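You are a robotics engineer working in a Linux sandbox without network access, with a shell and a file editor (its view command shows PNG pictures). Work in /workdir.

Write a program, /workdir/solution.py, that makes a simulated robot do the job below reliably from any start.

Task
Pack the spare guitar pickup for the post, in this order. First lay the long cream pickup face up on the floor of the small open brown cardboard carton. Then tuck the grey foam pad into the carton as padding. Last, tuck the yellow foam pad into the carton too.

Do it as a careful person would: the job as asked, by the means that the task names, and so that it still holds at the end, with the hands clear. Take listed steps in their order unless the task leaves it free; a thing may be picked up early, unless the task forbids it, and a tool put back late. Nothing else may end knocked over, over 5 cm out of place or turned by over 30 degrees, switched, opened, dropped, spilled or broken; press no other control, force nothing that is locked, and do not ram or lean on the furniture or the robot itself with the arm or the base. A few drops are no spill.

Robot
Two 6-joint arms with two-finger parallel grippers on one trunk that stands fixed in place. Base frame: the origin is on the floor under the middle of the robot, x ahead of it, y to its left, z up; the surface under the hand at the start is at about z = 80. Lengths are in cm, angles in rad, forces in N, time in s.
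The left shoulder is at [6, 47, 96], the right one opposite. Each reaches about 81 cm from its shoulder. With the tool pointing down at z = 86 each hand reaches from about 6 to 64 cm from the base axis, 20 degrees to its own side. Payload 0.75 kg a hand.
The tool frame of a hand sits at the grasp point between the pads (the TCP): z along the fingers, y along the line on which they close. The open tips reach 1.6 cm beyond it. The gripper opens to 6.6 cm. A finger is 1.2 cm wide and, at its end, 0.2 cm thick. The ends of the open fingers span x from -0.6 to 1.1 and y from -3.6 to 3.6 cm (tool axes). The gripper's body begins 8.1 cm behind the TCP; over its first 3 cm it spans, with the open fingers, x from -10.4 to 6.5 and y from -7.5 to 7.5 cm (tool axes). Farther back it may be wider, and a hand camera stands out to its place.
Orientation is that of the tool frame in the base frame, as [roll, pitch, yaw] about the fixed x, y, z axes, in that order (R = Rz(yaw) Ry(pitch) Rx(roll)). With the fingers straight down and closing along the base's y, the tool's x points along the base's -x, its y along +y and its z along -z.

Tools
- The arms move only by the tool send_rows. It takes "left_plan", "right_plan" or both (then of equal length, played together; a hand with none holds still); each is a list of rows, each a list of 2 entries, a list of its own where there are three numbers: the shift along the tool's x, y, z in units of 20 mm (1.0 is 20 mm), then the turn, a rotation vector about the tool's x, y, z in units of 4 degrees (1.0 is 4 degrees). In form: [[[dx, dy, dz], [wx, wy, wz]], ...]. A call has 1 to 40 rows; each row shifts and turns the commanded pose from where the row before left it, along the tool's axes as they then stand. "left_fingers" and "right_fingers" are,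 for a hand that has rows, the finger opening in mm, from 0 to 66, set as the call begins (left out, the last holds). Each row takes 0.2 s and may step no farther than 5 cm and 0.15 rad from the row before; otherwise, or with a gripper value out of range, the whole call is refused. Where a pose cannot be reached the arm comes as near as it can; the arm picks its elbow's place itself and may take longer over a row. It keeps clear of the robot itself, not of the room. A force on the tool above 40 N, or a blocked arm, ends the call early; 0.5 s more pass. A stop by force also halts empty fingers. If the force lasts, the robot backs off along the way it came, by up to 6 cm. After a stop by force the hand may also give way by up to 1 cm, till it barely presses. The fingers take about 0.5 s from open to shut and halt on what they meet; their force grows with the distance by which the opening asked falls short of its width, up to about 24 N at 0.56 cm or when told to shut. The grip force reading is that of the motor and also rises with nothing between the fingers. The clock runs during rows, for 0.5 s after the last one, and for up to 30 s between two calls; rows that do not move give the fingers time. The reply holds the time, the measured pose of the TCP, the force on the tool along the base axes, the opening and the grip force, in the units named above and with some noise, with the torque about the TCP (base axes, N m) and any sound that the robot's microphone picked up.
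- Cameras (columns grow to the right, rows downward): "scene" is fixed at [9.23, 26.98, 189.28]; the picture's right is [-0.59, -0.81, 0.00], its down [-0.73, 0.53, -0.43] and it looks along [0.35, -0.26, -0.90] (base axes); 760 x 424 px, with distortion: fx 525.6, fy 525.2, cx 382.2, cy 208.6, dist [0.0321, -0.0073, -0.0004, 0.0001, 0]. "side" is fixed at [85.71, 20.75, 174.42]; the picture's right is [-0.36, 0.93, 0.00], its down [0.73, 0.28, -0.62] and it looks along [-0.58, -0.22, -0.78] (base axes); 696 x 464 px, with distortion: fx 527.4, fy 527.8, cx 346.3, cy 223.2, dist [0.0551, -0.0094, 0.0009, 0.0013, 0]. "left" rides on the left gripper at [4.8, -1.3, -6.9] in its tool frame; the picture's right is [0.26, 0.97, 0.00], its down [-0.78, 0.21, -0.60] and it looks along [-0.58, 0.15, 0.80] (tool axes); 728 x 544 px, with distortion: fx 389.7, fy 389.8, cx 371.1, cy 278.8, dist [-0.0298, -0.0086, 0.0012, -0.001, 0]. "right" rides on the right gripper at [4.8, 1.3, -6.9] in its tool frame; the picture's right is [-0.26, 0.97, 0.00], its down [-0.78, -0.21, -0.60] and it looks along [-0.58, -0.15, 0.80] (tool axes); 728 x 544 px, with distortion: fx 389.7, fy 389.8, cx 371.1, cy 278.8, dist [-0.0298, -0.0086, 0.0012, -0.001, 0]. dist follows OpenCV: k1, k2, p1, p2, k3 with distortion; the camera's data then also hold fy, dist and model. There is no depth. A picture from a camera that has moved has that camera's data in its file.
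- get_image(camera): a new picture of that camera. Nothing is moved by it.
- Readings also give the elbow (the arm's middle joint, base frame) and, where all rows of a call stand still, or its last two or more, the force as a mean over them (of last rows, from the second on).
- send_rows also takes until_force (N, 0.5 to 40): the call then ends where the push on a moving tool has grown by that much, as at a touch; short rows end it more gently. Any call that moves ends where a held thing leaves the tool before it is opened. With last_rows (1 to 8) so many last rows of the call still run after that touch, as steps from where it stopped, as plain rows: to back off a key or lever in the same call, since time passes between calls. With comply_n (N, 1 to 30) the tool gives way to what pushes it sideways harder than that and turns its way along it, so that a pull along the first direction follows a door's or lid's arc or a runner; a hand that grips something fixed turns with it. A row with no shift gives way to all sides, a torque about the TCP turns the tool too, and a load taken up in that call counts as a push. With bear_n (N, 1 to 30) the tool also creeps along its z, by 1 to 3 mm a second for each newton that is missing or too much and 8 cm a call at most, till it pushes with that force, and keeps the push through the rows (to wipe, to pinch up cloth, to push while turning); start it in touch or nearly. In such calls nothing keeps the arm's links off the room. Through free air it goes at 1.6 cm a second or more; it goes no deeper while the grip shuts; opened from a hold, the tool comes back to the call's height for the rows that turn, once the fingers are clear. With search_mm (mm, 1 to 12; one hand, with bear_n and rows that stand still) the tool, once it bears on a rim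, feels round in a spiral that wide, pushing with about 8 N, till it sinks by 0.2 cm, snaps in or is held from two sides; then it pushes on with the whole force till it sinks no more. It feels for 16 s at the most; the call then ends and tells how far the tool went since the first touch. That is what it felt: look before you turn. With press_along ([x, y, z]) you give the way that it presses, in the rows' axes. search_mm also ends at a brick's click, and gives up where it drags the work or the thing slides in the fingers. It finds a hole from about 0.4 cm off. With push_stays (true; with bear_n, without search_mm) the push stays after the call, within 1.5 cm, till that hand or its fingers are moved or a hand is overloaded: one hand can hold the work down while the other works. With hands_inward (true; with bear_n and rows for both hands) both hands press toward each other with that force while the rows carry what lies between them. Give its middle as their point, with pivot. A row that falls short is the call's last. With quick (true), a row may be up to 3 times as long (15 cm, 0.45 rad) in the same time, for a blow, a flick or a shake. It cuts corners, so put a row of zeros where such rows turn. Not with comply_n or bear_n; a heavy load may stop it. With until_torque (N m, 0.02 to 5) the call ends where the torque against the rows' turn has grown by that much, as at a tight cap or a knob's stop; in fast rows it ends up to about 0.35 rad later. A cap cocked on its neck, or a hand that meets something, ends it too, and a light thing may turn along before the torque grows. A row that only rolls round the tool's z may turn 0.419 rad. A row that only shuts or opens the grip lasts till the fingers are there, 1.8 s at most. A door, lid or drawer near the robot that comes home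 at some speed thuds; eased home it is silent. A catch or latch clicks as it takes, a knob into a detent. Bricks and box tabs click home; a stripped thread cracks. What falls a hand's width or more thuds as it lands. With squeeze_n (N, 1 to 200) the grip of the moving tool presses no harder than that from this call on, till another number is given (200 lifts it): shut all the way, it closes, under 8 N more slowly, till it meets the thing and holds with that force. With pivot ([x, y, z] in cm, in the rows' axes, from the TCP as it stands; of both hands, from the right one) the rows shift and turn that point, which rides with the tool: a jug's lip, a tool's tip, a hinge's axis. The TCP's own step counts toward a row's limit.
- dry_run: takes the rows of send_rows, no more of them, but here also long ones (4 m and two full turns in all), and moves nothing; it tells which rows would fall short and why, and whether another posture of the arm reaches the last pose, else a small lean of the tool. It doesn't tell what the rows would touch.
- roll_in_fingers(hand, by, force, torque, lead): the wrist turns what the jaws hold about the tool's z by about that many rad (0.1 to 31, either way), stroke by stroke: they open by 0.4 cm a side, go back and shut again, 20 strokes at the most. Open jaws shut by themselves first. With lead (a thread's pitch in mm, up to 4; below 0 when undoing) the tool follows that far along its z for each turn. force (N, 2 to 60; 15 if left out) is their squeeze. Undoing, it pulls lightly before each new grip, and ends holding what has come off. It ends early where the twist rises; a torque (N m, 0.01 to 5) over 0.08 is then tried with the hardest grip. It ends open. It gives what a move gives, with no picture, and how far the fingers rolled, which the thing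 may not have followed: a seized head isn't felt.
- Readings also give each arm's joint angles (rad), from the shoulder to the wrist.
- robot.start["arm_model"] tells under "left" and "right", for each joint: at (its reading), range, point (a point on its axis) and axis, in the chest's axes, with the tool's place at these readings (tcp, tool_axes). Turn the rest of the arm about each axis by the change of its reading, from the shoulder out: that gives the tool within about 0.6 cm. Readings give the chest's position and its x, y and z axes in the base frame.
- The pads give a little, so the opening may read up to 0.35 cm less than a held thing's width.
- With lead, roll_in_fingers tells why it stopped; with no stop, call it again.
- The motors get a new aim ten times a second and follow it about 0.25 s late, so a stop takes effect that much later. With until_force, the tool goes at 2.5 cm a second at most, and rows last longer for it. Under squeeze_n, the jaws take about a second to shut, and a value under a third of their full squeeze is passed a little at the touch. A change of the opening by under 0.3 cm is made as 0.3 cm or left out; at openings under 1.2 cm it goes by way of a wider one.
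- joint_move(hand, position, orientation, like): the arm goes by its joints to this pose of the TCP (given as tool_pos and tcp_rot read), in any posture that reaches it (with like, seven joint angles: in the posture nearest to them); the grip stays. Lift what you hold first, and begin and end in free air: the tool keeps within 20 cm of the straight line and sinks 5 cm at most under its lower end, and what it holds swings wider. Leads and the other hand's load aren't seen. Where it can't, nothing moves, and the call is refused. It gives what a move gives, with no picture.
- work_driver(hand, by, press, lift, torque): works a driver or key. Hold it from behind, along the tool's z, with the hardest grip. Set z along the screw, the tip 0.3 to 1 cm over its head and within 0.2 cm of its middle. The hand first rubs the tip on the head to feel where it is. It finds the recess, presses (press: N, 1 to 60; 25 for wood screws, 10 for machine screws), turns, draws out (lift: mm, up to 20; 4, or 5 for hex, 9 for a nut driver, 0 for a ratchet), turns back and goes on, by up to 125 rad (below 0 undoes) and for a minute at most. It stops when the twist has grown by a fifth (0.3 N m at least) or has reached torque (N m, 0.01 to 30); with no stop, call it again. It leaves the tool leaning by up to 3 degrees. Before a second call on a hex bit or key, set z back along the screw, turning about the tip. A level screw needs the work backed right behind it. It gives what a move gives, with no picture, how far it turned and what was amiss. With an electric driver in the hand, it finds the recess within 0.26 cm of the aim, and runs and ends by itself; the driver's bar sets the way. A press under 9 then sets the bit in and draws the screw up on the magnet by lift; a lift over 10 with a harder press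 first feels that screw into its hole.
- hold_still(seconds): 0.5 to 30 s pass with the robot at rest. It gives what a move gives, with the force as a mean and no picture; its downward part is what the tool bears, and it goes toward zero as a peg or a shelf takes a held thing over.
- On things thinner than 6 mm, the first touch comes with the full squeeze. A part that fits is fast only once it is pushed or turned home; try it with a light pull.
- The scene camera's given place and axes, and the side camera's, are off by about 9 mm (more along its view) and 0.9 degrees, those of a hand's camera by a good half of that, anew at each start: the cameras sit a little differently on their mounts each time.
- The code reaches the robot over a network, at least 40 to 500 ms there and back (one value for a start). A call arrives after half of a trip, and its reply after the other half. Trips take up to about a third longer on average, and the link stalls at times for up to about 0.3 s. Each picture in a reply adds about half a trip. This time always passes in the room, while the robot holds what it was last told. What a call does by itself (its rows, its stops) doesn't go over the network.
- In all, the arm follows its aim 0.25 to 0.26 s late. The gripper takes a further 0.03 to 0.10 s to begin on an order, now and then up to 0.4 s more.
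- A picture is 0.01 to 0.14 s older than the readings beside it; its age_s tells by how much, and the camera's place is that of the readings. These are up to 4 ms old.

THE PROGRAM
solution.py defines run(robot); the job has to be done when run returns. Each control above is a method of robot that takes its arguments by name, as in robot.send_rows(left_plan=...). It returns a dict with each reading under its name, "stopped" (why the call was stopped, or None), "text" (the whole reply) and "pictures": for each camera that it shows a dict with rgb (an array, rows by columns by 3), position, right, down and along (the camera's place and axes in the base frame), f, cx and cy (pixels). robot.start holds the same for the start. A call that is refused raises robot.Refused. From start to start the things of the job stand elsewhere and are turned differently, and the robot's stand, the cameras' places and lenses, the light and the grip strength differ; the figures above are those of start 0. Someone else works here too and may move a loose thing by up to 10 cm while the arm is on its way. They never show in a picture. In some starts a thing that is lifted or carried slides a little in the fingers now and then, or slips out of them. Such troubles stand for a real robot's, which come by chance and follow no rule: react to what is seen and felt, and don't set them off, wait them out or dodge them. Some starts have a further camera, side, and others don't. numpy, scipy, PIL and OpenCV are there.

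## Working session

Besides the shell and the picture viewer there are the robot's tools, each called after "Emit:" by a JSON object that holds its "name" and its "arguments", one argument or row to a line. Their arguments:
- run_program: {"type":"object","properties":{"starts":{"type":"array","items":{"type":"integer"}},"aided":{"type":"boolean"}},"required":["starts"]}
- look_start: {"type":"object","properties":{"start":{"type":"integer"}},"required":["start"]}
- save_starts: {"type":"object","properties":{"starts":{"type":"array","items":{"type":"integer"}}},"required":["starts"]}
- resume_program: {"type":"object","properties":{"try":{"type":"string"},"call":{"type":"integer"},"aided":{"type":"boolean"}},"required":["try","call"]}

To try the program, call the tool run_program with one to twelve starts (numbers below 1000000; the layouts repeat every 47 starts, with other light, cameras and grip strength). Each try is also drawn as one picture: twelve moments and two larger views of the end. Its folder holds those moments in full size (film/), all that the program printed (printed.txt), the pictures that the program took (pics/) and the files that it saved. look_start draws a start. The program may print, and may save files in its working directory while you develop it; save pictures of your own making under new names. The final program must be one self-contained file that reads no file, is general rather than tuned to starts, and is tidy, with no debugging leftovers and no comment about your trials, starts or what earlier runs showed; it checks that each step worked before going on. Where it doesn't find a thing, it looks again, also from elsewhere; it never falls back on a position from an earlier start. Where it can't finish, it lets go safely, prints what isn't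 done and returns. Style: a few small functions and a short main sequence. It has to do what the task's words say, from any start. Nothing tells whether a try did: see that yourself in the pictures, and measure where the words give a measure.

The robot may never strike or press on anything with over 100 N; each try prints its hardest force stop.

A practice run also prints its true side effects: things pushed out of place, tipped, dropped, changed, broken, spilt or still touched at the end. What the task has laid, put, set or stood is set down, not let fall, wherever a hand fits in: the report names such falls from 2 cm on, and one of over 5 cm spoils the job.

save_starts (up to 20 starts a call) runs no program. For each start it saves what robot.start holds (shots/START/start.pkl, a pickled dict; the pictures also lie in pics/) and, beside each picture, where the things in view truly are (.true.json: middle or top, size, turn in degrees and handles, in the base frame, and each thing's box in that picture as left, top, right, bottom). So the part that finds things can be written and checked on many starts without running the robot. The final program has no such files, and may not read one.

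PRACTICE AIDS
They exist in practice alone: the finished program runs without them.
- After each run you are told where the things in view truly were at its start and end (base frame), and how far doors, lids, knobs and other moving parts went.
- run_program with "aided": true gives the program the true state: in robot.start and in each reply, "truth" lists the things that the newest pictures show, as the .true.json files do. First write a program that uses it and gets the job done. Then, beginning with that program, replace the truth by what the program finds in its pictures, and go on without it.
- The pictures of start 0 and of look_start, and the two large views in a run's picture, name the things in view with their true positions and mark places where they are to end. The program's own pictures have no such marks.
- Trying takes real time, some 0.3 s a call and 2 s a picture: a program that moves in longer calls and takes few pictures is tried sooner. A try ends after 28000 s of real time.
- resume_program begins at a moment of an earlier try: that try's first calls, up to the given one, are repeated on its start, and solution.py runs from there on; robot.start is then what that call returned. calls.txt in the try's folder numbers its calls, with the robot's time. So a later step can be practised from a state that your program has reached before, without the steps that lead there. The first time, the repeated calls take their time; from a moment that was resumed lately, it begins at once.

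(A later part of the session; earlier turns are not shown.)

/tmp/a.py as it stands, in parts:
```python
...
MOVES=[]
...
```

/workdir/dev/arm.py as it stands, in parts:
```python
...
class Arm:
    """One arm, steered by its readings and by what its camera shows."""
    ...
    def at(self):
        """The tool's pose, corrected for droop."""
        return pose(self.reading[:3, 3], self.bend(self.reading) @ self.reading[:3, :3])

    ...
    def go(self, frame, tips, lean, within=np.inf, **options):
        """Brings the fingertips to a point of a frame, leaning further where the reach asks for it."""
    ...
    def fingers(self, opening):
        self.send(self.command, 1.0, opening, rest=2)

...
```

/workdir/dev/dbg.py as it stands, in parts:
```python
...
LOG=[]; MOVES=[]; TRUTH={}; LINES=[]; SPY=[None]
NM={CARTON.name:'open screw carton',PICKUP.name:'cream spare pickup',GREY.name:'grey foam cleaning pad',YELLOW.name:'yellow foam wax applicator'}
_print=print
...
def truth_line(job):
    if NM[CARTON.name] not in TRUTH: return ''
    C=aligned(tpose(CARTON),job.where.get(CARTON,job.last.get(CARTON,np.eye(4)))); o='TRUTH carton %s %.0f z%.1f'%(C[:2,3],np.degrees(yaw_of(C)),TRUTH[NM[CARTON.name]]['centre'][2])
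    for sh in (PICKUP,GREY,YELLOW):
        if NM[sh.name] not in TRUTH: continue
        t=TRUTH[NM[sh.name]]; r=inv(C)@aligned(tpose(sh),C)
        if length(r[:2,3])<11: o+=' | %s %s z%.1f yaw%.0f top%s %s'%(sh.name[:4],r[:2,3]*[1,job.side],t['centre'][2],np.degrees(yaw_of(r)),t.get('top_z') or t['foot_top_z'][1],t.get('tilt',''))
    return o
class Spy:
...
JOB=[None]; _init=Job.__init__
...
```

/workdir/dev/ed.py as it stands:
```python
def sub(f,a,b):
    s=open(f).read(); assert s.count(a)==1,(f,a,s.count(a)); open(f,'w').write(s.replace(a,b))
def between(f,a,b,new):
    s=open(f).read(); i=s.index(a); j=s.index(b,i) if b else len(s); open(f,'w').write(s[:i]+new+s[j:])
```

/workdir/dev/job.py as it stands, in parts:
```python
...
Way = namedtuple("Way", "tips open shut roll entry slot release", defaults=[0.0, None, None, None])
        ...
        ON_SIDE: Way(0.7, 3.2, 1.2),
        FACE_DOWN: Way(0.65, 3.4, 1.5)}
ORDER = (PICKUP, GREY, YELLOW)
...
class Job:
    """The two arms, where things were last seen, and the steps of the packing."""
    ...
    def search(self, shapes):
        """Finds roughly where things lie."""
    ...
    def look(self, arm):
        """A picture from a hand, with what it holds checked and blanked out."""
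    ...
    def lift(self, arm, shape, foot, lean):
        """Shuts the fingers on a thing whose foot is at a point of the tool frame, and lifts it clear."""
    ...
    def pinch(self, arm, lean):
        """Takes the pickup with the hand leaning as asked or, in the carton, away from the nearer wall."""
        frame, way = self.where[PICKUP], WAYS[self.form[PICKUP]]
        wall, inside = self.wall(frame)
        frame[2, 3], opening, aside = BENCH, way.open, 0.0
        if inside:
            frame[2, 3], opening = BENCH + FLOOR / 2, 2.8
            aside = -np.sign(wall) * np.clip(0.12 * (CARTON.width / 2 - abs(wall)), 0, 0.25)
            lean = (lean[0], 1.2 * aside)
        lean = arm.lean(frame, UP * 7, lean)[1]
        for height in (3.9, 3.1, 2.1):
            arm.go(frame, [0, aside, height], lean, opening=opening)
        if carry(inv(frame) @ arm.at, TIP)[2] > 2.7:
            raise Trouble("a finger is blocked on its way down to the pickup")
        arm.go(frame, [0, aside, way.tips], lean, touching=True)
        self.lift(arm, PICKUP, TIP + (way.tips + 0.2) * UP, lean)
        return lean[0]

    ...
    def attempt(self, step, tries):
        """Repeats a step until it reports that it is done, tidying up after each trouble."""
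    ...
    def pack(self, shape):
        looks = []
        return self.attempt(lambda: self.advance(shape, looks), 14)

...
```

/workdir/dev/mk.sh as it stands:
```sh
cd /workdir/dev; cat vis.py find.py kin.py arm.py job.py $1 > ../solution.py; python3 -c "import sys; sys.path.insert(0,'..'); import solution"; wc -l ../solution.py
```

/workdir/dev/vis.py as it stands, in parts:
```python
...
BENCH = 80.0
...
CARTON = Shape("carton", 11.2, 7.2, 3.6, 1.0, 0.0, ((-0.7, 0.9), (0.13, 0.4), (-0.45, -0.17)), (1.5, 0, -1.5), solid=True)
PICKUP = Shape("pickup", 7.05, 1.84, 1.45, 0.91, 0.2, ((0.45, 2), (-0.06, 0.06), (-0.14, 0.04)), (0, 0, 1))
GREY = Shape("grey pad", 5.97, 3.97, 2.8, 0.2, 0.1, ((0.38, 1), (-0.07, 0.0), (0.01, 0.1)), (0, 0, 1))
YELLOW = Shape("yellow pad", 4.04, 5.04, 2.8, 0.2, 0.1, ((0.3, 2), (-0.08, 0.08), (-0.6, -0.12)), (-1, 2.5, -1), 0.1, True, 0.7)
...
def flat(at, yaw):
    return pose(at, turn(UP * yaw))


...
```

Emit:
{"name": "run_program", "arguments": {
  "starts": [2,11,19,38],
  "aided": true
}}

```text
start 2: the program ran to its end; ended at 451 s after 315 calls; force stops 0; side effects: none; picture: runs/044_start2/film.png
truly, at the start (base frame, cm): cream spare pickup middle [34.2, -20.9, 80.7], turned -74.0 degrees; screw box top [44.7, -25.7, 80.4], turned -58.0 degrees; grey foam cleaning pad middle [39.8, 4.0, 81.4]; open screw carton middle [44.7, -25.7, 81.8], turned -58.0 degrees; yellow foam wax applicator middle [53.0, -39.2, 81.4]; rubber stamp middle [60.0, -51.0, 83.9], turned -90.0 degrees; first tuning peg middle [64.8, 33.5, 83.3], turned to 0.0 degrees (shut 0.0, open 360.0); first string post middle [67.9, 33.5, 85.7], turned to 0.0 degrees (shut 0.0, open 360.0); ink pad lid middle [58.5, -61.5, 81.4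], turned to -0.0 degrees (shut 0.0, open 115.0); second tuning peg middle [64.8, 30.1, 83.3], turned to 0.0 degrees (shut 0.0, open 360.0); black ink pad middle [58.7, -61.5, 80.6], turned -90.0 degrees; cork-faced neck rest middle [70.0, 45.0, 81.8], turned -90.0 degrees; third tuning peg middle [64.8, 26.7, 83.3], turned to 0.0 degrees (shut 0.0, open 360.0); fourth string post middle [72.1, 33.5, 85.7], turned to -0.0 degrees (shut 0.0, open 360.0); maple finish sample middle [67.0, -33.0, 80.6], turned -86.0 degrees; fifth string post middle [72.1, 30.1, 85.7], turned to -0.0 degrees (shut 0.0, open 360.0)
truly, at the end (base frame, cm): cream spare pickup middle [41.9, -26.1, 81.1], turned 121.0 degrees; screw box top [44.4, -25.8, 80.4], turned -58.0 degrees; grey foam cleaning pad middle [39.8, 4.0, 81.4]; open screw carton middle [44.4, -25.8, 81.8], turned -58.0 degrees; yellow foam wax applicator middle [53.0, -39.2, 81.4]; rubber stamp middle [60.0, -51.0, 83.9], turned -90.0 degrees; ink pad lid middle [58.5, -61.5, 81.4], turned to -0.0 degrees (shut 0.0, open 115.0); black ink pad middle [58.7, -61.5, 80.6], turned -90.0 degrees
truly, parts that move: first tuning peg turns from 0 (shut) to 360 (open) degrees: 0 at the start, 0 to 0 on the way, 0 at the end; first string post turns from 0 (shut) to 360 (open) degrees: 0 at the start, 0 to 0 on the way, 0 at the end; ink pad lid turns from 0 (shut) to 115 (open) degrees: -0 at the start, -0 to -0 on the way, -0 at the end; second tuning peg turns from 0 (shut) to 360 (open) degrees: 0 at the start, 0 to 0 on the way, 0 at the end; third tuning peg turns from 0 (shut) to 360 (open) degrees: 0 at the start, 0 to 0 on the way, 0 at the end; fourth string post turns from 0 (shut) to 360 (open) degrees: -0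 at the start, -0 to -0 on the way, -0 at the end; fifth string post turns from 0 (shut) to 360 (open) degrees: -0 at the start, -0 to -0 on the way, -0 at the end; control plate tone knob turns from 0 (shut) to 300 (open) degrees: 0 at the start, 0 to 0 on the way, 0 at the end
#26 DROP [31.3, -22.7, 80.7] 180
#26 Trying again: fake
#58 ROLL face 180 -> 96 [35.8, -34.5, 81.0]
#76 Trying again: the right arm stopped: stopped in row 7 (right hand): the held thing left the tool; the commanded pose is now the measured one
#104 ROLL side 96 -> 0 [36.5, -54.6, 80.7]
#122 DROP [36.0, -56.7, 81.0] 96
#122 Trying again: fake
#154 ROLL side 96 -> 0 [35.9, -39.7, 80.7]
#172 DROP [35.9, -43.8, 80.7] 180
#172 Trying again: fake
#204 ROLL face 180 -> 97 [35.2, -55.9, 81.0]
#222 Trying again: the right arm stopped: stopped in row 6 (right hand): the held thing left the tool; the commanded pose is now the measured one
#250 ROLL face 180 -> 96 [36.0, -61.5, 81.0]
#277 ROLL side 96 -> 0 [35.7, -39.9, 80.7]
end t450 right TRUTH carton [ 44.4 -25.8] -58 z81.8 | pick [-1.07  2.28] z81.1 yaw-1 top81.9 0

start 11: the program ran to its end; ended at 226 s after 140 calls; force stops 0; side effects: none; picture: runs/044_start11/film.png
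truly, at the start (base frame, cm): cream spare pickup middle [34.3, -38.8, 80.7], turned 117.0 degrees; screw box top [48.2, -10.4, 80.4], turned -62.0 degrees; grey foam cleaning pad middle [36.7, 0.6, 81.4]; open screw carton middle [48.2, -10.4, 81.8], turned -62.0 degrees; yellow foam wax applicator middle [44.1, -40.4, 81.4]; first tuning peg middle [59.8, 28.5, 83.3], turned to 0.0 degrees (shut 0.0, open 360.0); cork-faced neck rest middle [65.0, 40.0, 81.8], turned -90.0 degrees; second tuning peg middle [59.8, 25.1, 83.3], turned to 0.0 degrees (shut 0.0, open 360.0); third tuning peg middle [59.8, 21.7, 83.3], turned to 0.0 degrees (shut 0.0, open 360.0); rubber stamp middle [55.0, -56.0, 83.9], turned -90.0 degrees; maple finish sample middle [62.0, -38.0, 80.6], turned -86.0 degrees; sixth tuning peg middle [70.2, 21.7, 83.3], turned to -0.0 degrees (shut 0.0, open 360.0); white index card middle [58.0, -24.0, 80.0], turned -90.0 degrees
truly, at the end (base frame, cm): cream spare pickup middle [46.8, -12.5, 81.1], turned 116.0 degrees; screw box top [48.2, -10.6, 80.4], turned -63.0 degrees; grey foam cleaning pad middle [36.7, 0.6, 81.4]; open screw carton middle [48.2, -10.6, 81.8], turned -63.0 degrees; yellow foam wax applicator middle [44.1, -40.4, 81.4]; rubber stamp middle [55.0, -56.0, 83.9], turned -90.0 degrees; ink pad lid middle [53.5, -66.5, 81.4], turned to -0.0 degrees (shut 0.0, open 115.0); black ink pad middle [53.7, -66.5, 80.6], turned -90.0 degrees; maple finish sample middle [62.0, -38.0, 80.6], turned -86.0 degrees
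truly, parts that move: first tuning peg turns from 0 (shut) to 360 (open) degrees: 0 at the start, 0 to 0 on the way, 0 at the end; second tuning peg turns from 0 (shut) to 360 (open) degrees: 0 at the start, 0 to 0 on the way, 0 at the end; third tuning peg turns from 0 (shut) to 360 (open) degrees: 0 at the start, 0 to 0 on the way, 0 at the end; sixth tuning peg turns from 0 (shut) to 360 (open) degrees: -0 at the start, -0 to -0 on the way, -0 at the end; ink pad lid turns from 0 (shut) to 115 (open) degrees: -0 at the start, -0 to -0 on the way, -0 at the end; control plate tone knob turns from 0 (shut) to 300 (open) degrees: 0 at the start, 0 to 0 on the way, 0 at the end; control plate volume knob turns from 0 (shut) to 300 (open) degrees: 0 at the start, 0 to 0 on the way, 0 at the end; third string post turns from 0 (shut) to 360 (open) degrees: 0 at the start, 0 to 0 on the way, 0 at the end
#24 DROP [32.6, -39.5, 80.7] 0
#24 Trying again: fake
#45 DROP [37.8, -35.6, 81.0] 96
#45 Trying again: fake
#77 ROLL side 96 -> 0 [31.6, -41.3, 80.7]
#95 DROP [29.4, -40.3, 80.7] 0
#95 Trying again: fake
end t226 right TRUTH carton [ 48.2 -10.6] 117 z81.8 | pick [-1.06  2.11] z81.1 yaw-1 top81.9 0

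start 19: the program ran to its end; ended at 325 s after 215 calls; force stops 0; side effects: none; picture: runs/044_start19/film.png
truly, at the start (base frame, cm): cream spare pickup middle [35.2, -37.0, 80.7], turned -40.0 degrees; screw box top [41.9, -22.2, 80.4], turned -13.0 degrees; grey foam cleaning pad middle [29.4, -7.6, 81.4]; open screw carton middle [41.9, -22.2, 81.8], turned -13.0 degrees; yellow foam wax applicator middle [29.4, -46.2, 81.4]; first tuning peg middle [59.8, 28.5, 83.3], turned to 0.0 degrees (shut 0.0, open 360.0); cork-faced neck rest middle [65.0, 40.0, 81.8], turned -90.0 degrees; second tuning peg middle [59.8, 25.1, 83.3], turned to 0.0 degrees (shut 0.0, open 360.0); nine volt battery middle [31.5, -15.2, 80.8], turned -90.0 degrees; third tuning peg middle [59.8, 21.7, 83.3], turned to 0.0 degrees (shut 0.0, open 360.0); rubber stamp middle [55.0, -56.0, 83.9], turned -90.0 degrees; fifth tuning peg middle [70.2, 25.1, 83.3], turned to -0.0 degrees (shut 0.0, open 360.0); white index card middle [58.0, -24.0, 80.0], turned -90.0 degrees; maple finish sample middle [62.0, -38.0, 80.6], turned -86.0 degrees; sixth tuning peg middle [70.2, 21.7, 83.3], turned to -0.0 degrees (shut 0.0, open 360.0)
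truly, at the end (base frame, cm): cream spare pickup middle [40.4, -23.8, 81.1], turned 166.0 degrees; screw box top [42.0, -21.9, 80.4], turned -13.0 degrees; grey foam cleaning pad middle [29.4, -7.6, 81.4]; open screw carton middle [42.0, -21.9, 81.8], turned -13.0 degrees; yellow foam wax applicator middle [29.4, -46.2, 81.4]; rubber stamp middle [55.0, -56.0, 83.9], turned -90.0 degrees; ink pad lid middle [53.5, -66.5, 81.4], turned to -0.0 degrees (shut 0.0, open 115.0); black ink pad middle [53.7, -66.5, 80.6], turned -90.0 degrees; nine volt battery middle [31.5, -15.2, 80.8], turned -90.0 degrees
truly, parts that move: first tuning peg turns from 0 (shut) to 360 (open) degrees: 0 at the start, 0 to 0 on the way, 0 at the end; second tuning peg turns from 0 (shut) to 360 (open) degrees: 0 at the start, 0 to 0 on the way, 0 at the end; third tuning peg turns from 0 (shut) to 360 (open) degrees: 0 at the start, 0 to 0 on the way, 0 at the end; fifth tuning peg turns from 0 (shut) to 360 (open) degrees: -0 at the start, -0 to -0 on the way, -0 at the end; sixth tuning peg turns from 0 (shut) to 360 (open) degrees: -0 at the start, -0 to -0 on the way, -0 at the end; ink pad lid turns from 0 (shut) to 115 (open) degrees: -0 at the start, -0 to -0 on the way, -0 at the end; control plate tone knob turns from 0 (shut) to 300 (open) degrees: 0 at the start, 0 to 0 on the way, 0 at the end; control plate volume knob turns from 0 (shut) to 300 (open) degrees: 0 at the start, 0 to 0 on the way, 0 at the end
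#24 DROP [34.9, -36.5, 81.0] 96
#24 Trying again: fake
#56 ROLL side 96 -> 0 [46.6, -41.1, 80.7]
#74 DROP [46.6, -43.5, 80.7] 0
#74 Trying again: fake
#90 Trying again: the right arm stopped: stopped in row 6 (right hand): the held thing left the tool; the commanded pose is now the measured one
#111 DROP [49.4, -35.3, 81.0] 96
#111 Trying again: fake
#147 ROLL side 96 -> 0 [41.8, -34.8, 80.7]
#158 Trying again: the right arm stopped: stopped in row 7 (right hand): the held thing left the tool; the commanded pose is now the measured one
#172 Trying again: the right arm stopped: stopped in row 7 (right hand): the held thing left the tool; the commanded pose is now the measured one
end t325 right TRUTH carton [ 42.  -21.9] -13 z81.8 | pick [-1.13  2.21] z81.1 yaw-1 top81.9 0

start 38: the program ran to its end; ended at 439 s after 292 calls; force stops 0; side effects: spare pickup tipped; spare pickup was dropped, not set down; picture: runs/044_start38/film.png
truly, at the start (base frame, cm): cream spare pickup middle [34.5, 0.4, 80.7], turned -85.0 degrees; screw box top [33.5, 20.4, 80.4], turned -23.0 degrees; grey foam cleaning pad middle [39.5, 40.0, 81.4]; open screw carton middle [33.5, 20.4, 81.8], turned -23.0 degrees; yellow foam wax applicator middle [46.2, 8.9, 81.4]; rubber stamp middle [55.0, -46.0, 83.9], turned -90.0 degrees; ink pad lid middle [53.5, -56.5, 81.4], turned to -0.0 degrees (shut 0.0, open 115.0); black ink pad middle [53.7, -56.5, 80.6], turned -90.0 degrees; nine volt battery middle [31.5, 29.9, 80.8], turned -90.0 degrees; maple finish sample middle [62.0, -28.0, 80.6], turned -86.0 degrees; mahogany offcut middle [63.0, -69.0, 82.2], turned -90.0 degrees; open wax tin middle [71.0, -45.0, 81.0], turned -105.0 degrees; sanding block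 middle [71.0, -56.0, 81.5], turned 0.0 degrees; first tuning peg middle [59.8, 38.5, 83.3], turned to 0.0 degrees (shut 0.0, open 360.0); second tuning peg middle [59.8, 35.1, 83.3], turned to 0.0 degrees (shut 0.0, open 360.0); first string post middle [62.9, 38.5, 85.7], turned to 0.0 degrees (shut 0.0, open 360.0)
truly, at the end (base frame, cm): cream spare pickup middle [31.5, -6.1, 80.7], turned -135.0 degrees; screw box top [33.5, 20.4, 80.4], turned -23.0 degrees; grey foam cleaning pad middle [39.5, 40.0, 81.4]; open screw carton middle [33.5, 20.4, 81.8], turned -23.0 degrees; yellow foam wax applicator middle [46.2, 8.9, 81.4]; nine volt battery middle [31.5, 29.9, 80.8], turned -90.0 degrees; rubber stamp middle [55.0, -46.0, 83.9], turned -90.0 degrees; ink pad lid middle [53.5, -56.5, 81.4], turned to -0.0 degrees (shut 0.0, open 115.0); black ink pad middle [53.7, -56.5, 80.6], turned -90.0 degrees; first tuning peg middle [59.8, 38.5, 83.3], turned to 0.0 degrees (shut 0.0, open 360.0); second tuning peg middle [59.8, 35.1, 83.3], turned to 0.0 degrees (shut 0.0, open 360.0)
truly, parts that move: ink pad lid turns from 0 (shut) to 115 (open) degrees: -0 at the start, -0 to -0 on the way, -0 at the end; first tuning peg turns from 0 (shut) to 360 (open) degrees: 0 at the start, 0 to 0 on the way, 0 at the end; second tuning peg turns from 0 (shut) to 360 (open) degrees: 0 at the start, 0 to 0 on the way, 0 at the end; first string post turns from 0 (shut) to 360 (open) degrees: 0 at the start, 0 to 0 on the way, 0 at the end; third tuning peg turns from 0 (shut) to 360 (open) degrees: 0 at the start, 0 to 0 on the way, 0 at the end; second string post turns from 0 (shut) to 360 (open) degrees: 0 at the start, 0 to 0 on the way, 0 at the end; third string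 post turns from 0 (shut) to 360 (open) degrees: 0 at the start, 0 to 0 on the way, 0 at the end; fourth string post turns from 0 (shut) to 360 (open) degrees: -0 at the start, -0 to -0 on the way, -0 at the end
#19 Trying again: the left arm stopped: stopped in row 7 (left hand): the held thing left the tool; the commanded pose is now the measured one
#40 DROP [30.5, -2.4, 80.7] 180
#40 Trying again: fake
#56 Trying again: the pickup is not where it was
#80 Trying again: the pickup is not in the fingers
#101 Trying again: the pickup is not in the fingers
#122 Trying again: the pickup is not in the fingers
#143 Trying again: the pickup is not in the fingers
#164 Trying again: the pickup is not in the fingers
#185 Trying again: the pickup is not in the fingers
#206 Trying again: the pickup is not in the fingers
#227 Trying again: the pickup is not in the fingers
#248 Trying again: the pickup is not in the fingers
#269 Trying again: the pickup is not in the fingers
#290 Trying again: the pickup is not in the fingers
#290 Not done, still to go into the carton: pickup, grey pad, yellow pad
end t439 left TRUTH carton [33.5 20.4] -23 z81.8
```

```bash
cd /workdir/dev; sed -n 1,400p ../runs/044_start38/log.txt | awk -F'[# ]' '$2>=40 && $2<=102' | cut -c1-220; sed -n 56,102p ../runs/044_start38/calls.txt | cut -c1-200
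```

```text
#40 t54 >> Trying again: fake
#40 t54 == recover
#41 t55    l to [34.21  0.66 91.86] err [ 0.01 -0.02  0.01] rot 0.1 tilt 0 F [-14.  20.  -5.] o 1.51 0.1
#41 t55 == survey pickup
#42 t58    l to [30.58 20.83 91.48] err [ 0.06 -0.03  0.47] rot 0.6 tilt 0 F [ 11. -11.   1.] o 6.61 0.0
#43 t58    fit rec carton [32.95 20.03 80.46] yaw -18 tilt 0.2 e1.00 s1.00 seen1.00 col0.97
#43 t58    fit rec pickup None
#43 t58    lying pickup None droop [6.29 1.96 0.  ] TRUTH carton [33.5 20.4] -23 z81.8
#43 t58 == fetch pickup
#44 t63    l to [34.21  2.83 91.  ] err [ 0.19 -0.19  0.28] rot 0.4 tilt 0 F [-12.  20.  -4.] o 6.61 0.0
#45 t63    fit rec pickup on its face [30.35 -2.49 80.73] yaw -123 tilt 2.5 e1.00 s0.86 seen0.72 col1.00
#46 t66    l to [31.71 -0.39 91.73] err [ 0.26 -0.09  0.17] rot 0.2 tilt 0 F [-14.  22.  -6.] o 6.61 0.0
#47 t66    fit rec pickup on its face [30.05 -2.23 81.25] yaw -125 tilt 3.5 e1.00 s0.88 seen1.00 col1.00
#48 t71    l to [ 23.99  50.   100.  ] err [ 0.14 -0.11  0.56] rot 2.3 tilt 0 F [ 5. -0. -4.] o 6.61 0.1
#51 t76    r to [28.61 -4.28 92.25] err [-0.23 -0.25 -0.28] rot 0.6 tilt 0 F [ -9. -20.  -4.] o 6.61 0.0
#52 t76    fit rec pickup on its face [30.54 -3.08 80.75] yaw 54 tilt 5.2 e0.95 s0.94 seen1.00 col1.00
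#52 t76 == roll_over right  
#53 t79    r to [30.54 -3.08 87.75] err [-0.02 -0.21 -0.33] rot 0.7 tilt 0 F [-11. -18.  -0.] o 6.61 0.2
#54 t79    fit rec pickup on its face [30.63 -2.81 80.2 ] yaw 54 tilt 3.2 e0.91 s0.99 seen1.00 col0.99
#55 t81    r to [30.63 -2.81 84.5 ] err [ 0.1  -0.05  0.09] rot 0.4 tilt 0 F [1. 4. 6.] o 3.4 0.1
#56 t81    fit rec pickup on its face None
#56 t81 >> Trying again: the pickup is not where it was
#56 t81 == recover
#57 t83    r to [30.73 -2.86 88.  ] err [-0.07 -0.14 -1.3 ] rot 1.6 tilt 0 F [-1. -1. -9.] o 3.4 0.1
#57 t83 == survey pickup
#58 t85    r to [30.66 -3.   88.  ] err [-0.02 -0.04  0.02] rot 0.1 tilt 1 F [ 1. -1. -9.] o 3.4 0.1
#59 t89    r to [ 23.99 -50.   100.  ] err [-0.24  0.24  0.48] rot 2.2 tilt 0 F [ 6.  1. -6.] o 6.61 0.0
#60 t92    l to [30.62 20.82 91.46] err [ 0.23 -0.3   0.28] rot 0.8 tilt 0 F [-9. 10. -2.] o 6.61 0.0
#61 t92    fit rec carton [32.99 20.08 80.44] yaw -19 tilt 0.4 e1.00 s1.00 seen1.00 col0.99
#61 t92    fit rec pickup None
#61 t92    lying pickup None droop [6.12 2.2  0.  ] TRUTH carton [33.5 20.4] -23 z81.8
#61 t92 == fetch pickup
#62 t96    l to [ 23.99  50.   100.  ] err [ 0.   -0.05  0.38] rot 1.8 tilt 0 F [ 3. -1. -9.] o 6.61 0.0
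#65 t101    r to [29.18 -4.84 91.2 ] err [-0.27 -0.03 -0.18] rot 0.5 tilt 0 F [-10. -18.  -3.] o 6.61 0.0
#66 t101    fit rec pickup on its face [35.93 -4.83 80.27] yaw 54 tilt 1.4 e1.00 s1.00 seen1.00 col0.97
#67 t104    r to [34.46 -6.85 91.27] err [-0.07  0.09 -0.26] rot 0.5 tilt 0 F [-13. -18.  -4.] o 6.61 0.0
#68 t104    fit rec pickup on its face [35.71 -5.11 80.48] yaw 54 tilt 4.6 e0.91 s0.94 seen1.00 col1.00
#68 t104 == roll_over right  
#69 t107    r to [35.71 -5.11 87.48] err [ 0.08 -0.41  0.09] rot 0.8 tilt 0 F [-13. -17.   0.] o 6.61 0.0
#70 t107    fit rec pickup on its face [35.79 -4.96 80.17] yaw 55 tilt 2.6 e0.86 s0.94 seen1.00 col1.00
#71 t108    r to [35.79 -4.96 84.47] err [0.11 0.35 0.26] rot 0.7 tilt 0 F [2. 3. 6.] o 3.4 0.1
#72 t108    fit rec pickup on its face [35.7  -4.75 80.11] yaw 54 tilt 2.9 e0.91 s0.95 seen1.00 col0.96
#72 t108 == pinch right 
#73 t110    r to [35.7  -4.75 83.9 ] err [ 0.1  -0.01 -0.03] rot 0.5 tilt 26 F [-18. -15.   1.] o 3.4 0.1
#74 t112    r to [35.7  -4.75 83.1 ] err [ 0.14 -0.02 -0.03] rot 0.4 tilt 26 F [4. 4. 6.] o 3.4 0.0
#75 t112    r to [35.7  -4.75 82.1 ] err [ 0.01 -0.04 -0.19] rot 0.2 tilt 26 F [-10. -11.   2.] o 3.4 0.2
#76 t114    r to [35.7  -4.75 80.65] err [ 0.08 -0.02  0.21] rot 0.3 tilt 26 F [1. 0. 6.] o 3.4 0.1
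#78 t115    hold pickup [-0.73  0.47  0.82] [-2. -3.  1.] e0.26 s0.54 col0.00 in_hand [0.34 0.   2.45] true [0.12 0.14 1.83] 180
#79 t118    r to [35.65 -4.61 86.  ] err [-0.08 -0.05  0.05] rot 0.1 tilt 27 F [ 6.  5. -6.] o 1.49 0.0
#80 t118 >> Trying again: the pickup is not in the fingers
#80 t118 == recover
#81 t119    r to [35.58 -4.67 88.  ] err [ 0.04  0.08 -0.  ] rot 0.2 tilt 26 F [ 1.  2. -9.] o 1.49 0.0
#81 t119 == survey pickup
#82 t123    r to [ 23.99 -50.   100.  ] err [-0.22  0.06  0.14] rot 1.8 tilt 0 F [12.  0.  4.] o 6.61 0.1
#83 t126    l to [30.55 20.89 91.43] err [ 0.05 -0.26  0.29] rot 0.9 tilt 0 F [-9. 10. -2.] o 6.61 0.1
#84 t126    fit rec carton [32.93 20.1  80.45] yaw -18 tilt 0.3 e1.00 s1.00 seen1.00 col0.98
#84 t126    fit rec pickup None
#84 t126    lying pickup None droop [6.17 2.   0.  ] TRUTH carton [33.5 20.4] -23 z81.8
#84 t126 == fetch pickup
#85 t131    l to [ 23.99  50.   100.  ] err [ 0.02 -0.03  0.36] rot 2.0 tilt 0 F [ 1. -1. -8.] o 6.61 0.2
#88 t136    r to [34.89 -6.84 91.  ] err [-0.05 -0.08  0.24] rot 0.2 tilt 0 F [-13. -18.  -2.] o 6.61 0.1
#89 t136    fit rec pickup on its face [35.35 -5.36 80.55] yaw 53 tilt 4.7 e0.95 s0.98 seen1.00 col1.00
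#89 t136 == roll_over right  
#90 t138    r to [35.35 -5.36 87.55] err [ 0.08 -0.02  0.22] rot 0.4 tilt 0 F [-11. -18.  -0.] o 6.61 0.0
#91 t138    fit rec pickup on its face [35.27 -5.   80.23] yaw 53 tilt 3.8 e1.00 s0.94 seen1.00 col1.00
#92 t140    r to [35.27 -5.   84.53] err [-0.12 -0.06 -0.22] rot 0.4 tilt 0 F [ 1. -1.  5.] o 3.4 0.0
#93 t140    fit rec pickup on its face [35.27 -4.8  80.08] yaw 53 tilt 2.2 e0.95 s1.00 seen1.00 col0.95
#93 t140 == pinch right 
#94 t142    r to [35.27 -4.8  83.9 ] err [0.21 0.01 0.22] rot 0.5 tilt 26 F [-13. -12.   2.] o 3.4 0.1
#95 t143    r to [35.27 -4.8  83.1 ] err [ 0.09 -0.03  0.17] rot 0.5 tilt 26 F [4. 3. 5.] o 3.4 0.0
#96 t144    r to [35.27 -4.8  82.1 ] err [ 0.03 -0.05 -0.08] rot 0.4 tilt 26 F [2. 1. 6.] o 3.4 0.0
#97 t146    r to [35.27 -4.8  80.65] err [ 0.02 -0.01  0.17] rot 0.2 tilt 26 F [4. 3. 7.] o 3.4 0.1
#99 t147    hold pickup [-0.75  0.2   0.09] [ 1. -2. -1.] e0.23 s0.52 col0.00 in_hand [0.34 0.   2.45] true [0.18 0.04 1.75] 180
#100 t150    r to [35.18 -4.69 86.  ] err [-0.1   0.2   0.15] rot 0.4 tilt 27 F [ 6.  6. -6.] o 1.49 0.1
#101 t150 >> Trying again: the pickup is not in the fingers
#101 t150 == recover
#102 t151    r to [35.08 -4.49 88.  ] err [-0.01  0.01 -0.13] rot 0.2 tilt 27 F [-1. -0. -9.] o 1.49 0.1
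#102 t151 == survey pickup
56 81.1 s get_image
57 83.4 s send_rows
58 84.7 s send_rows
59 88.9 s send_rows
60 91.9 s send_rows
61 92.0 s get_image
62 96.1 s send_rows
63 96.2 s get_image
64 96.4 s get_image
65 101.0 s send_rows
66 101.1 s get_image
67 104.2 s send_rows
68 104.3 s get_image
69 106.6 s send_rows
70 106.7 s get_image
71 108.2 s send_rows
72 108.3 s get_image
73 110.3 s send_rows
74 111.5 s send_rows
75 112.5 s send_rows
76 113.9 s send_rows
77 115.3 s send_rows
78 115.5 s get_image
79 117.8 s send_rows
80 117.9 s get_image
81 119.2 s send_rows
82 123.4 s send_rows
83 126.5 s send_rows
84 126.6 s get_image
85 130.7 s send_rows
86 130.8 s get_image
87 131.0 s get_image
88 135.6 s send_rows
89 135.7 s get_image
90 138.2 s send_rows
91 138.3 s get_image
92 140.1 s send_rows
93 140.2 s get_image
94 142.1 s send_rows
95 143.3 s send_rows
96 144.4 s send_rows
97 145.8 s send_rows
98 147.2 s send_rows
99 147.3 s get_image
100 149.7 s send_rows
101 149.8 s get_image
102 151.1 s send_rows
```

```bash
cd /workdir/dev; cat pics.py; ls ../runs/044_start38/pics | sed -n 1,60p | tr '\n' ' '; cat dbg.py
```

```text
import sys,glob,os,pickle,cv2,numpy as np
def picmap(run):
    calls=[l.split() for l in open(f'/workdir/runs/{run}/calls.txt')]
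    ns=[int(c[0]) for c in calls if len(c)>3 and c[3].startswith('get_image')]
    fs=sorted(f for f in glob.glob(f'/workdir/runs/{run}/pics/*.png') if not os.path.basename(f).startswith('000'))
    if os.path.exists(f'/workdir/runs/{run}/log.pkl') and not os.path.exists(f'/workdir/runs/{run}/pics/001_scene.png') and int(os.path.basename(fs[0])[:3])>9:
        return dict(zip([l['n'] for l in pickle.load(open(f'/workdir/runs/{run}/log.pkl','rb'))],[f for f in fs if 'right' in f or 'left' in f]))
    return dict(zip(ns,fs))
if __name__=='__main__':
    cols,sc=int(sys.argv[1]),float(sys.argv[2]); ims=[]
    for a in sys.argv[3:]:
        if '_' in a: run=a; m=picmap(run); continue
        im=cv2.resize(cv2.imread(m[int(a)]),(int(728*sc),int(544*sc)),interpolation=cv2.INTER_AREA); cv2.putText(im,run[4:]+' '+a,(4,16),0,.5,(0,255,0),1); ims.append(im)
    while len(ims)%cols: ims.append(ims[0]*0)
    cv2.imwrite('/tmp/m1.png',np.vstack([np.hstack(ims[i:i+cols]) for i in range(0,len(ims),cols)]))
000_left.json 000_left.png 000_right.json 000_right.png 000_scene.json 000_scene.png 000_side.json 000_side.png 003_scene.json 003_scene.png 004_side.json 004_side.png 007_left.json 007_left.png 009_left.json 009_left.png 012_left.json 012_left.png 014_left.json 014_left.png 016_left.json 016_left.png 019_left.json 019_left.png 021_left.json 021_left.png 026_left.json 026_left.png 029_left.json 029_left.png 031_left.json 031_left.png 033_left.json 033_left.png 036_left.json 036_left.png 038_left.json 038_left.png 040_left.json 040_left.png 048_left.json 048_left.png 052_left.json 052_left.png 054_left.json 054_left.png 057_left.json 057_left.png 060_scene.json 060_scene.png 061_side.json 061_side.png 063_right.json 063_right.png 066_right.json 066_right.png 068_right.json 068_right.png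 075_left.json 075_left.png 

import pickle as _pk
np.set_printoptions(precision=2, suppress=True, linewidth=200)
LOG=[]; MOVES=[]; TRUTH={}; LINES=[]; SPY=[None]
NM={CARTON.name:'open screw carton',PICKUP.name:'cream spare pickup',GREY.name:'grey foam cleaning pad',YELLOW.name:'yellow foam wax applicator'}
_print=print
def say(*a): LINES.append('#%d t%.0f '%(SPY[0].n,SPY[0].clock)+' '.join(str(x) for x in a))
def print(*a): say('>>',*a); _print('#%d'%SPY[0].n,*a)
def tpose(shape):
    t=TRUTH[NM[shape.name]]
    if 'corners' in t:
        c=np.array(t['corners']); a=c[1]-c[0]+c[2]-c[3]; b=c[2]-c[1]+c[3]-c[0]
        if (length(a)<length(b))!=(shape.name==YELLOW.name): a=b
        y=np.arctan2(a[1],a[0])
    else: y=np.radians(t['yaw'])
    return flat([*t['centre'][:2],80],y)
def truth_line(job):
    if NM[CARTON.name] not in TRUTH: return ''
    C=aligned(tpose(CARTON),job.where.get(CARTON,job.last.get(CARTON,np.eye(4)))); o='TRUTH carton %s %.0f z%.1f'%(C[:2,3],np.degrees(yaw_of(C)),TRUTH[NM[CARTON.name]]['centre'][2])
    for sh in (PICKUP,GREY,YELLOW):
        if NM[sh.name] not in TRUTH: continue
        t=TRUTH[NM[sh.name]]; r=inv(C)@aligned(tpose(sh),C)
        if length(r[:2,3])<11: o+=' | %s %s z%.1f yaw%.0f top%s %s'%(sh.name[:4],r[:2,3]*[1,job.side],t['centre'][2],np.degrees(yaw_of(r)),t.get('top_z') or t['foot_top_z'][1],t.get('tilt',''))
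    return o
class Spy:
    def __init__(s,robot):
        s.r=robot; s.start=dict(robot.start); s.Refused=robot.Refused; s.clock=0; s.n=0; s.pic=0; s.note(robot.start); SPY[0]=s
        if NOSIDE: s.start['pictures']={k:v for k,v in s.start['pictures'].items() if k!='side'}
    def note(s,r):
        s.clock=r.get('clock',s.clock); s.last=r if 'clock' in r else s.last
        for t in r.get('truth',[]): TRUTH[t['name']]=t
        return r
    def __getattr__(s,k):
        def f(**kw):
            s.n+=1; r=s.note(getattr(s.r,k)(**kw))
            if r.get('stopped') or 'out of reach' in r['text']: say('TEXT',r['text'][:400])
            return r
        return f
NOSIDE=False
_move=Arm.move
def _m(self,goal,*a,**kw):
    try: _move(self,goal,*a,**kw)
    finally:
        L=self.robot.last
        say('  ',self.side[0],'to',carry(goal,TIP),'err',carry(self.at,TIP)-carry(goal,TIP),'rot %.1f'%np.degrees(length(turn_of(inv(goal)@self.at))),'tilt %.0f'%np.degrees(np.arccos(min(1,-goal[2,2]))),'F',np.round(L[self.side+'_ft_force']),'o',self.opening,L[self.side+'_gripper_force'])
Arm.move=_m
_look=Arm.look
def _l(self):
    v=_look(self); v.n=self.robot.n
    LOG.append(dict(n=v.n,side=self.side,at=self.at,mount=self.mount,opening=self.opening,held=self.held and self.held.name,in_hand=self.in_hand,truth=dict(TRUTH),where={k.name:T for k,T in JOB[0].where.items()},jside=JOB[0].side,tags=[]))
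    return v
Arm.look=_l
def fs(fit): return 'None' if fit is None else '%s yaw %.0f tilt %.1f e%.2f s%.2f seen%.2f'%(fit.pose[:3,3],np.degrees(yaw_of(fit.pose)),np.degrees(tilt_of(fit.pose)),fit.ends,fit.sides,fit.seen)
def note_fit(tag,shape,fit): say('   fit',tag,shape.name,fs(fit)); LOG[-1]['tags'].append((tag,shape.name,fit and tuple(fit)[1:]))
_rec=recognise
def recognise(view,shapes,guess,**kw):
    fit=_rec(view,shapes,guess,**kw); shape=fit.shape if fit else shapes[0]; note_fit('rec',shape,fit); LOG[-1].setdefault('calls',[]).append(([s.name for s in shapes],shape.solid,guess,kw,view.place,fit and tuple(fit)[1:]))
    if fit: LINES[-1]+=' col%.2f'%coloured(view,shape,fit.pose)
    return fit
def note_hold(arm,view):
    T=arm.at@arm.in_hand; fit=fit_shape(view,arm.held,T,(30,20,12,7,4),lean=.15,lift=1.,shift=1.); d=inv(T)@fit.pose
    say('   hold',arm.held.name,d[:3,3],np.degrees(turn_of(d)).round(),'e%.2f s%.2f col%.2f'%(fit.ends,fit.sides,coloured(view,arm.held,T)),'in_hand',arm.in_hand[:3,3],'true',carry(inv(arm.at),TRUTH[NM[arm.held.name]]['centre']) if TRUTH else '',TRUTH.get(NM[arm.held.name],{}).get('tilt',''))
def note_pic(arm): arm.look(); say('   pic o',arm.opening,truth_line(JOB[0]),'' if JOB[0].packed else [TRUTH.get(NM['pickup'],{}).get(k) for k in ('centre','tilt')])
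def note_lying(shape,fit,T):
    LOG[-1]['tags'].append(('lying',shape.name,T))
    say('   lying',shape.name,None if T is None else (T[:3,3]*[1,JOB[0].side,1],np.degrees(T[2,:2]*[1,JOB[0].side]).round()),'droop',np.degrees(JOB[0].packer.droop),truth_line(JOB[0]))
JOB=[None]; _init=Job.__init__
def _i(self,robot): JOB[0]=self; _init(self,robot)
Job.__init__=_i
def _wrap(name):
    f=getattr(Job,name)
    def g(self,*a,**k):
        say('==',name,*[getattr(x,'name',getattr(x,'side','')) if not isinstance(x,np.ndarray) else '' for x in a]); r=f(self,*a,**k)
        if name=='search': say('   where',{k.name:T[:2,3] for k,T in self.where.items()})
        if name=='spot': say('   spot',r[:2,3],np.degrees(yaw_of(r)))
        return r
    setattr(Job,name,g)
for _n in ('search','survey','fetch','pick_up','set_down','spot','put_in','hover','let_go','spread','press','recover','roll_over','pinch','lay_again','drag'): _wrap(_n)
_run=run
def run(robot):
    try: _run(Spy(robot))
    finally:
        _print('end t%.0f'%SPY[0].clock,JOB[0].packer.side,truth_line(JOB[0]))
        open('log.txt','w').write('\n'.join(LINES)); _pk.dump(LOG,open('log.pkl','wb')); _pk.dump(MOVES,open('moves.pkl','wb'))
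```

```bash
cd /workdir/dev; python3 pics.py 3 0.7 044_start38 56 72 78 80 99 101; grep -n "PICKUP =\|ON_SIDE =\|FACE_DOWN =\|^Shape\|GREY =\|YELLOW =\|CARTON =" -A1 vis.py find.py; grep "hold pickup" ../runs/044_start*/log.txt | cut -c1-170 | grep " 180$"
```

```text
vis.py:23:Shape = namedtuple("Shape", "name length width height radius foot colour mix gamma solid glare faint",
vis.py-24-                   defaults=[1.0, False, 0.0, False])
vis.py:25:CARTON = Shape("carton", 11.2, 7.2, 3.6, 1.0, 0.0, ((-0.7, 0.9), (0.13, 0.4), (-0.45, -0.17)), (1.5, 0, -1.5), solid=True)
vis.py:26:PICKUP = Shape("pickup", 7.05, 1.84, 1.45, 0.91, 0.2, ((0.45, 2), (-0.06, 0.06), (-0.14, 0.04)), (0, 0, 1))
vis.py:27:GREY = Shape("grey pad", 5.97, 3.97, 2.8, 0.2, 0.1, ((0.38, 1), (-0.07, 0.0), (0.01, 0.1)), (0, 0, 1))
vis.py:28:YELLOW = Shape("yellow pad", 4.04, 5.04, 2.8, 0.2, 0.1, ((0.3, 2), (-0.08, 0.08), (-0.6, -0.12)), (-1, 2.5, -1), 0.1, True, 0.7)
vis.py:29:ON_SIDE = PICKUP._replace(name="pickup on its side", width=1.25, height=1.8, radius=0.1, foot=0.6)
vis.py:30:FACE_DOWN = Shape("pickup on its face", 8.4, 2.1, 1.55, 1.04, 1.3, ((-0.9, 0.3), (-0.06, 0.01), (0.0, 0.07)),
vis.py-31-                  (-7, -0.45, 7), 0.1, faint=True)
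../runs/044_start2/log.txt:#48 t79    hold pickup [-0.5  -0.21  1.06] [-19.  -0.   0.] e0.50 s0.68 col0.00 in_hand [0.34 0.   2.45] true [ 0.36 -0.22  1.49] 180
../runs/044_start2/log.txt:#194 t285    hold pickup [-0.66 -0.12  1.31] [ 1. -4. -0.] e0.11 s0.59 col0.00 in_hand [0.34 0.   2.45] true [0.18 0.03 1.62] 180
../runs/044_start2/log.txt:#240 t350    hold pickup [-0.56 -0.11 -0.12] [-2.  1. -3.] e0.23 s0.35 col0.00 in_hand [0.34 0.   2.45] true [0.39 0.18 1.68] 180
../runs/044_start38/log.txt:#78 t115    hold pickup [-0.73  0.47  0.82] [-2. -3.  1.] e0.26 s0.54 col0.00 in_hand [0.34 0.   2.45] true [0.12 0.14 1.83] 180
../runs/044_start38/log.txt:#99 t147    hold pickup [-0.75  0.2   0.09] [ 1. -2. -1.] e0.23 s0.52 col0.00 in_hand [0.34 0.   2.45] true [0.18 0.04 1.75] 180
../runs/044_start38/log.txt:#141 t211    hold pickup [-0.85  0.36  0.74] [-1. -3.  2.] e0.25 s0.49 col0.00 in_hand [0.34 0.   2.45] true [0.19 0.06 1.64] 180
../runs/044_start38/log.txt:#162 t243    hold pickup [-0.8   0.18  0.14] [ 1. -2. -1.] e0.23 s0.48 col0.00 in_hand [0.34 0.   2.45] true [0.22 0.04 1.6 ] 180
../runs/044_start38/log.txt:#183 t275    hold pickup [-0.8   0.36  0.78] [-1. -3.  2.] e0.24 s0.51 col0.00 in_hand [0.34 0.   2.45] true [0.19 0.05 1.75] 180
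../runs/044_start38/log.txt:#204 t306    hold pickup [-0.86  0.12 -0.01] [ 1. -1. -1.] e0.23 s0.54 col0.00 in_hand [0.34 0.   2.45] true [0.24 0.08 1.63] 180
../runs/044_start38/log.txt:#225 t337    hold pickup [-0.79  0.47  0.78] [-1. -4.  1.] e0.26 s0.52 col0.00 in_hand [0.34 0.   2.45] true [0.21 0.08 1.8 ] 180
../runs/044_start38/log.txt:#246 t369    hold pickup [-0.72  0.14  0.01] [ 1. -2. -1.] e0.23 s0.52 col0.00 in_hand [0.34 0.   2.45] true [ 0.13 -0.01  1.73] 180
../runs/044_start38/log.txt:#267 t400    hold pickup [-0.86  0.19  0.06] [ 0. -2. -1.] e0.23 s0.47 col0.00 in_hand [0.34 0.   2.45] true [0.26 0.04 1.77] 180
../runs/044_start38/log.txt:#288 t431    hold pickup [-0.96  0.33  0.66] [-1. -4.  2.] e0.19 s0.48 col0.00 in_hand [0.34 0.   2.45] true [0.37 0.03 1.77] 180
```

View /tmp/m1.png

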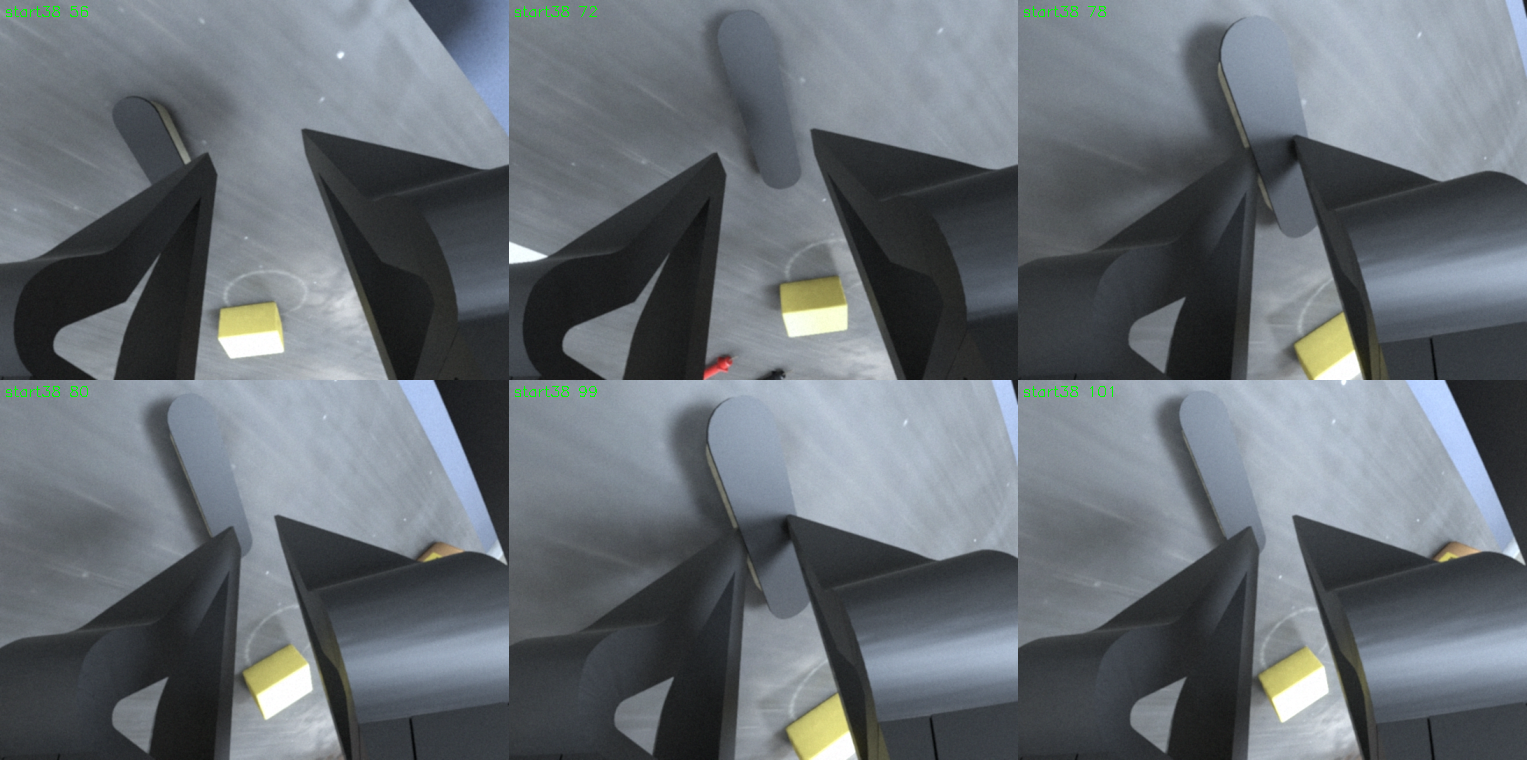

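```bash
cd /workdir/dev; python3 - <<'EOF'
from ed import *
sub('job.py', '''        arm.go(frame, [0, aside, way.tips], lean, touching=True)
        self.lift(arm, PICKUP''', '''        for height in (way.tips, way.tips - 0.5):
            arm.go(frame, [0, aside, height], lean, touching=True)
            arm.fingers(way.shut)
            if arm.gripping:
                break
            arm.fingers(opening)
        self.lift(arm, PICKUP''')
sub('job.py','FACE_DOWN: Way(0.65, 3.4, 1.5)','FACE_DOWN: Way(0.5, 3.4, 1.5)')
EOF
ls ../shots | tr '\n' ' '
cat > x11.py <<'EOF'

_ro=Job.roll_over
def _r(self,arm,*a):
    f=self.form[PICKUP].name[14:]; t0=TRUTH[NM['pickup']]['tilt']; _ro(self,arm,*a); arm.look(); t=TRUTH[NM['pickup']]; _print('#%d ROLL'%SPY[0].n,f,t0,'->',t['tilt'],t['centre'])
Job.roll_over=_r
def run(robot):
    S=_pk.load(open('/workdir/shots/38/start.pkl','rb')); now=dict(robot.start)
    sp=Spy(robot); sp.start={**S,**{k:v for k,v in now.items() if k!='pictures'}}; sp.start['arm_model']=S['arm_model']
    job=Job(sp); arm=job.packer=job.arms[0]
    for a in job.arms: a.parked=a is not arm; a.mount=Arm(type('R',(),{'start':S})(),a.side).mount
    job.last[PICKUP]=flat([*arm.at[:2,3],BENCH],np.radians(-100))
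    try:
        job.search([CARTON,GREY,YELLOW])
        job.where[PICKUP]=job.last[PICKUP]; job.handled.add(PICKUP); job.fallen.add(PICKUP)
        for shape in ORDER: job.pack(shape)
        job.attempt(job.withdraw,3)
    finally:
        _print('end t%.0f'%SPY[0].clock,JOB[0].packer.side,truth_line(JOB[0]))
        open('log.txt','w').write('\n'.join(LINES)); _pk.dump(LOG,open('log.pkl','wb')); _pk.dump(MOVES,open('moves.pkl','wb'))
EOF
sh mk.sh "dbg.py x11.py"; sed -n 36,43p ../runs/044_start38/calls.txt
```

```text
0 1 10 100 101 102 103 104 105 106 107 108 109 11 110 111 112 113 114 115 116 117 118 119 12 13 14 15 16 17 18 19 2 20 21 22 23 24 25 26 27 28 29 3 30 31 32 33 38 4 5 6 7 8 9 1214 ../solution.py
36 48.3 s send_rows
37 49.8 s send_rows
38 51.2 s send_rows
39 53.8 s send_rows
40 53.9 s get_image
41 55.0 s send_rows
42 58.2 s send_rows
43 58.3 s get_image
```

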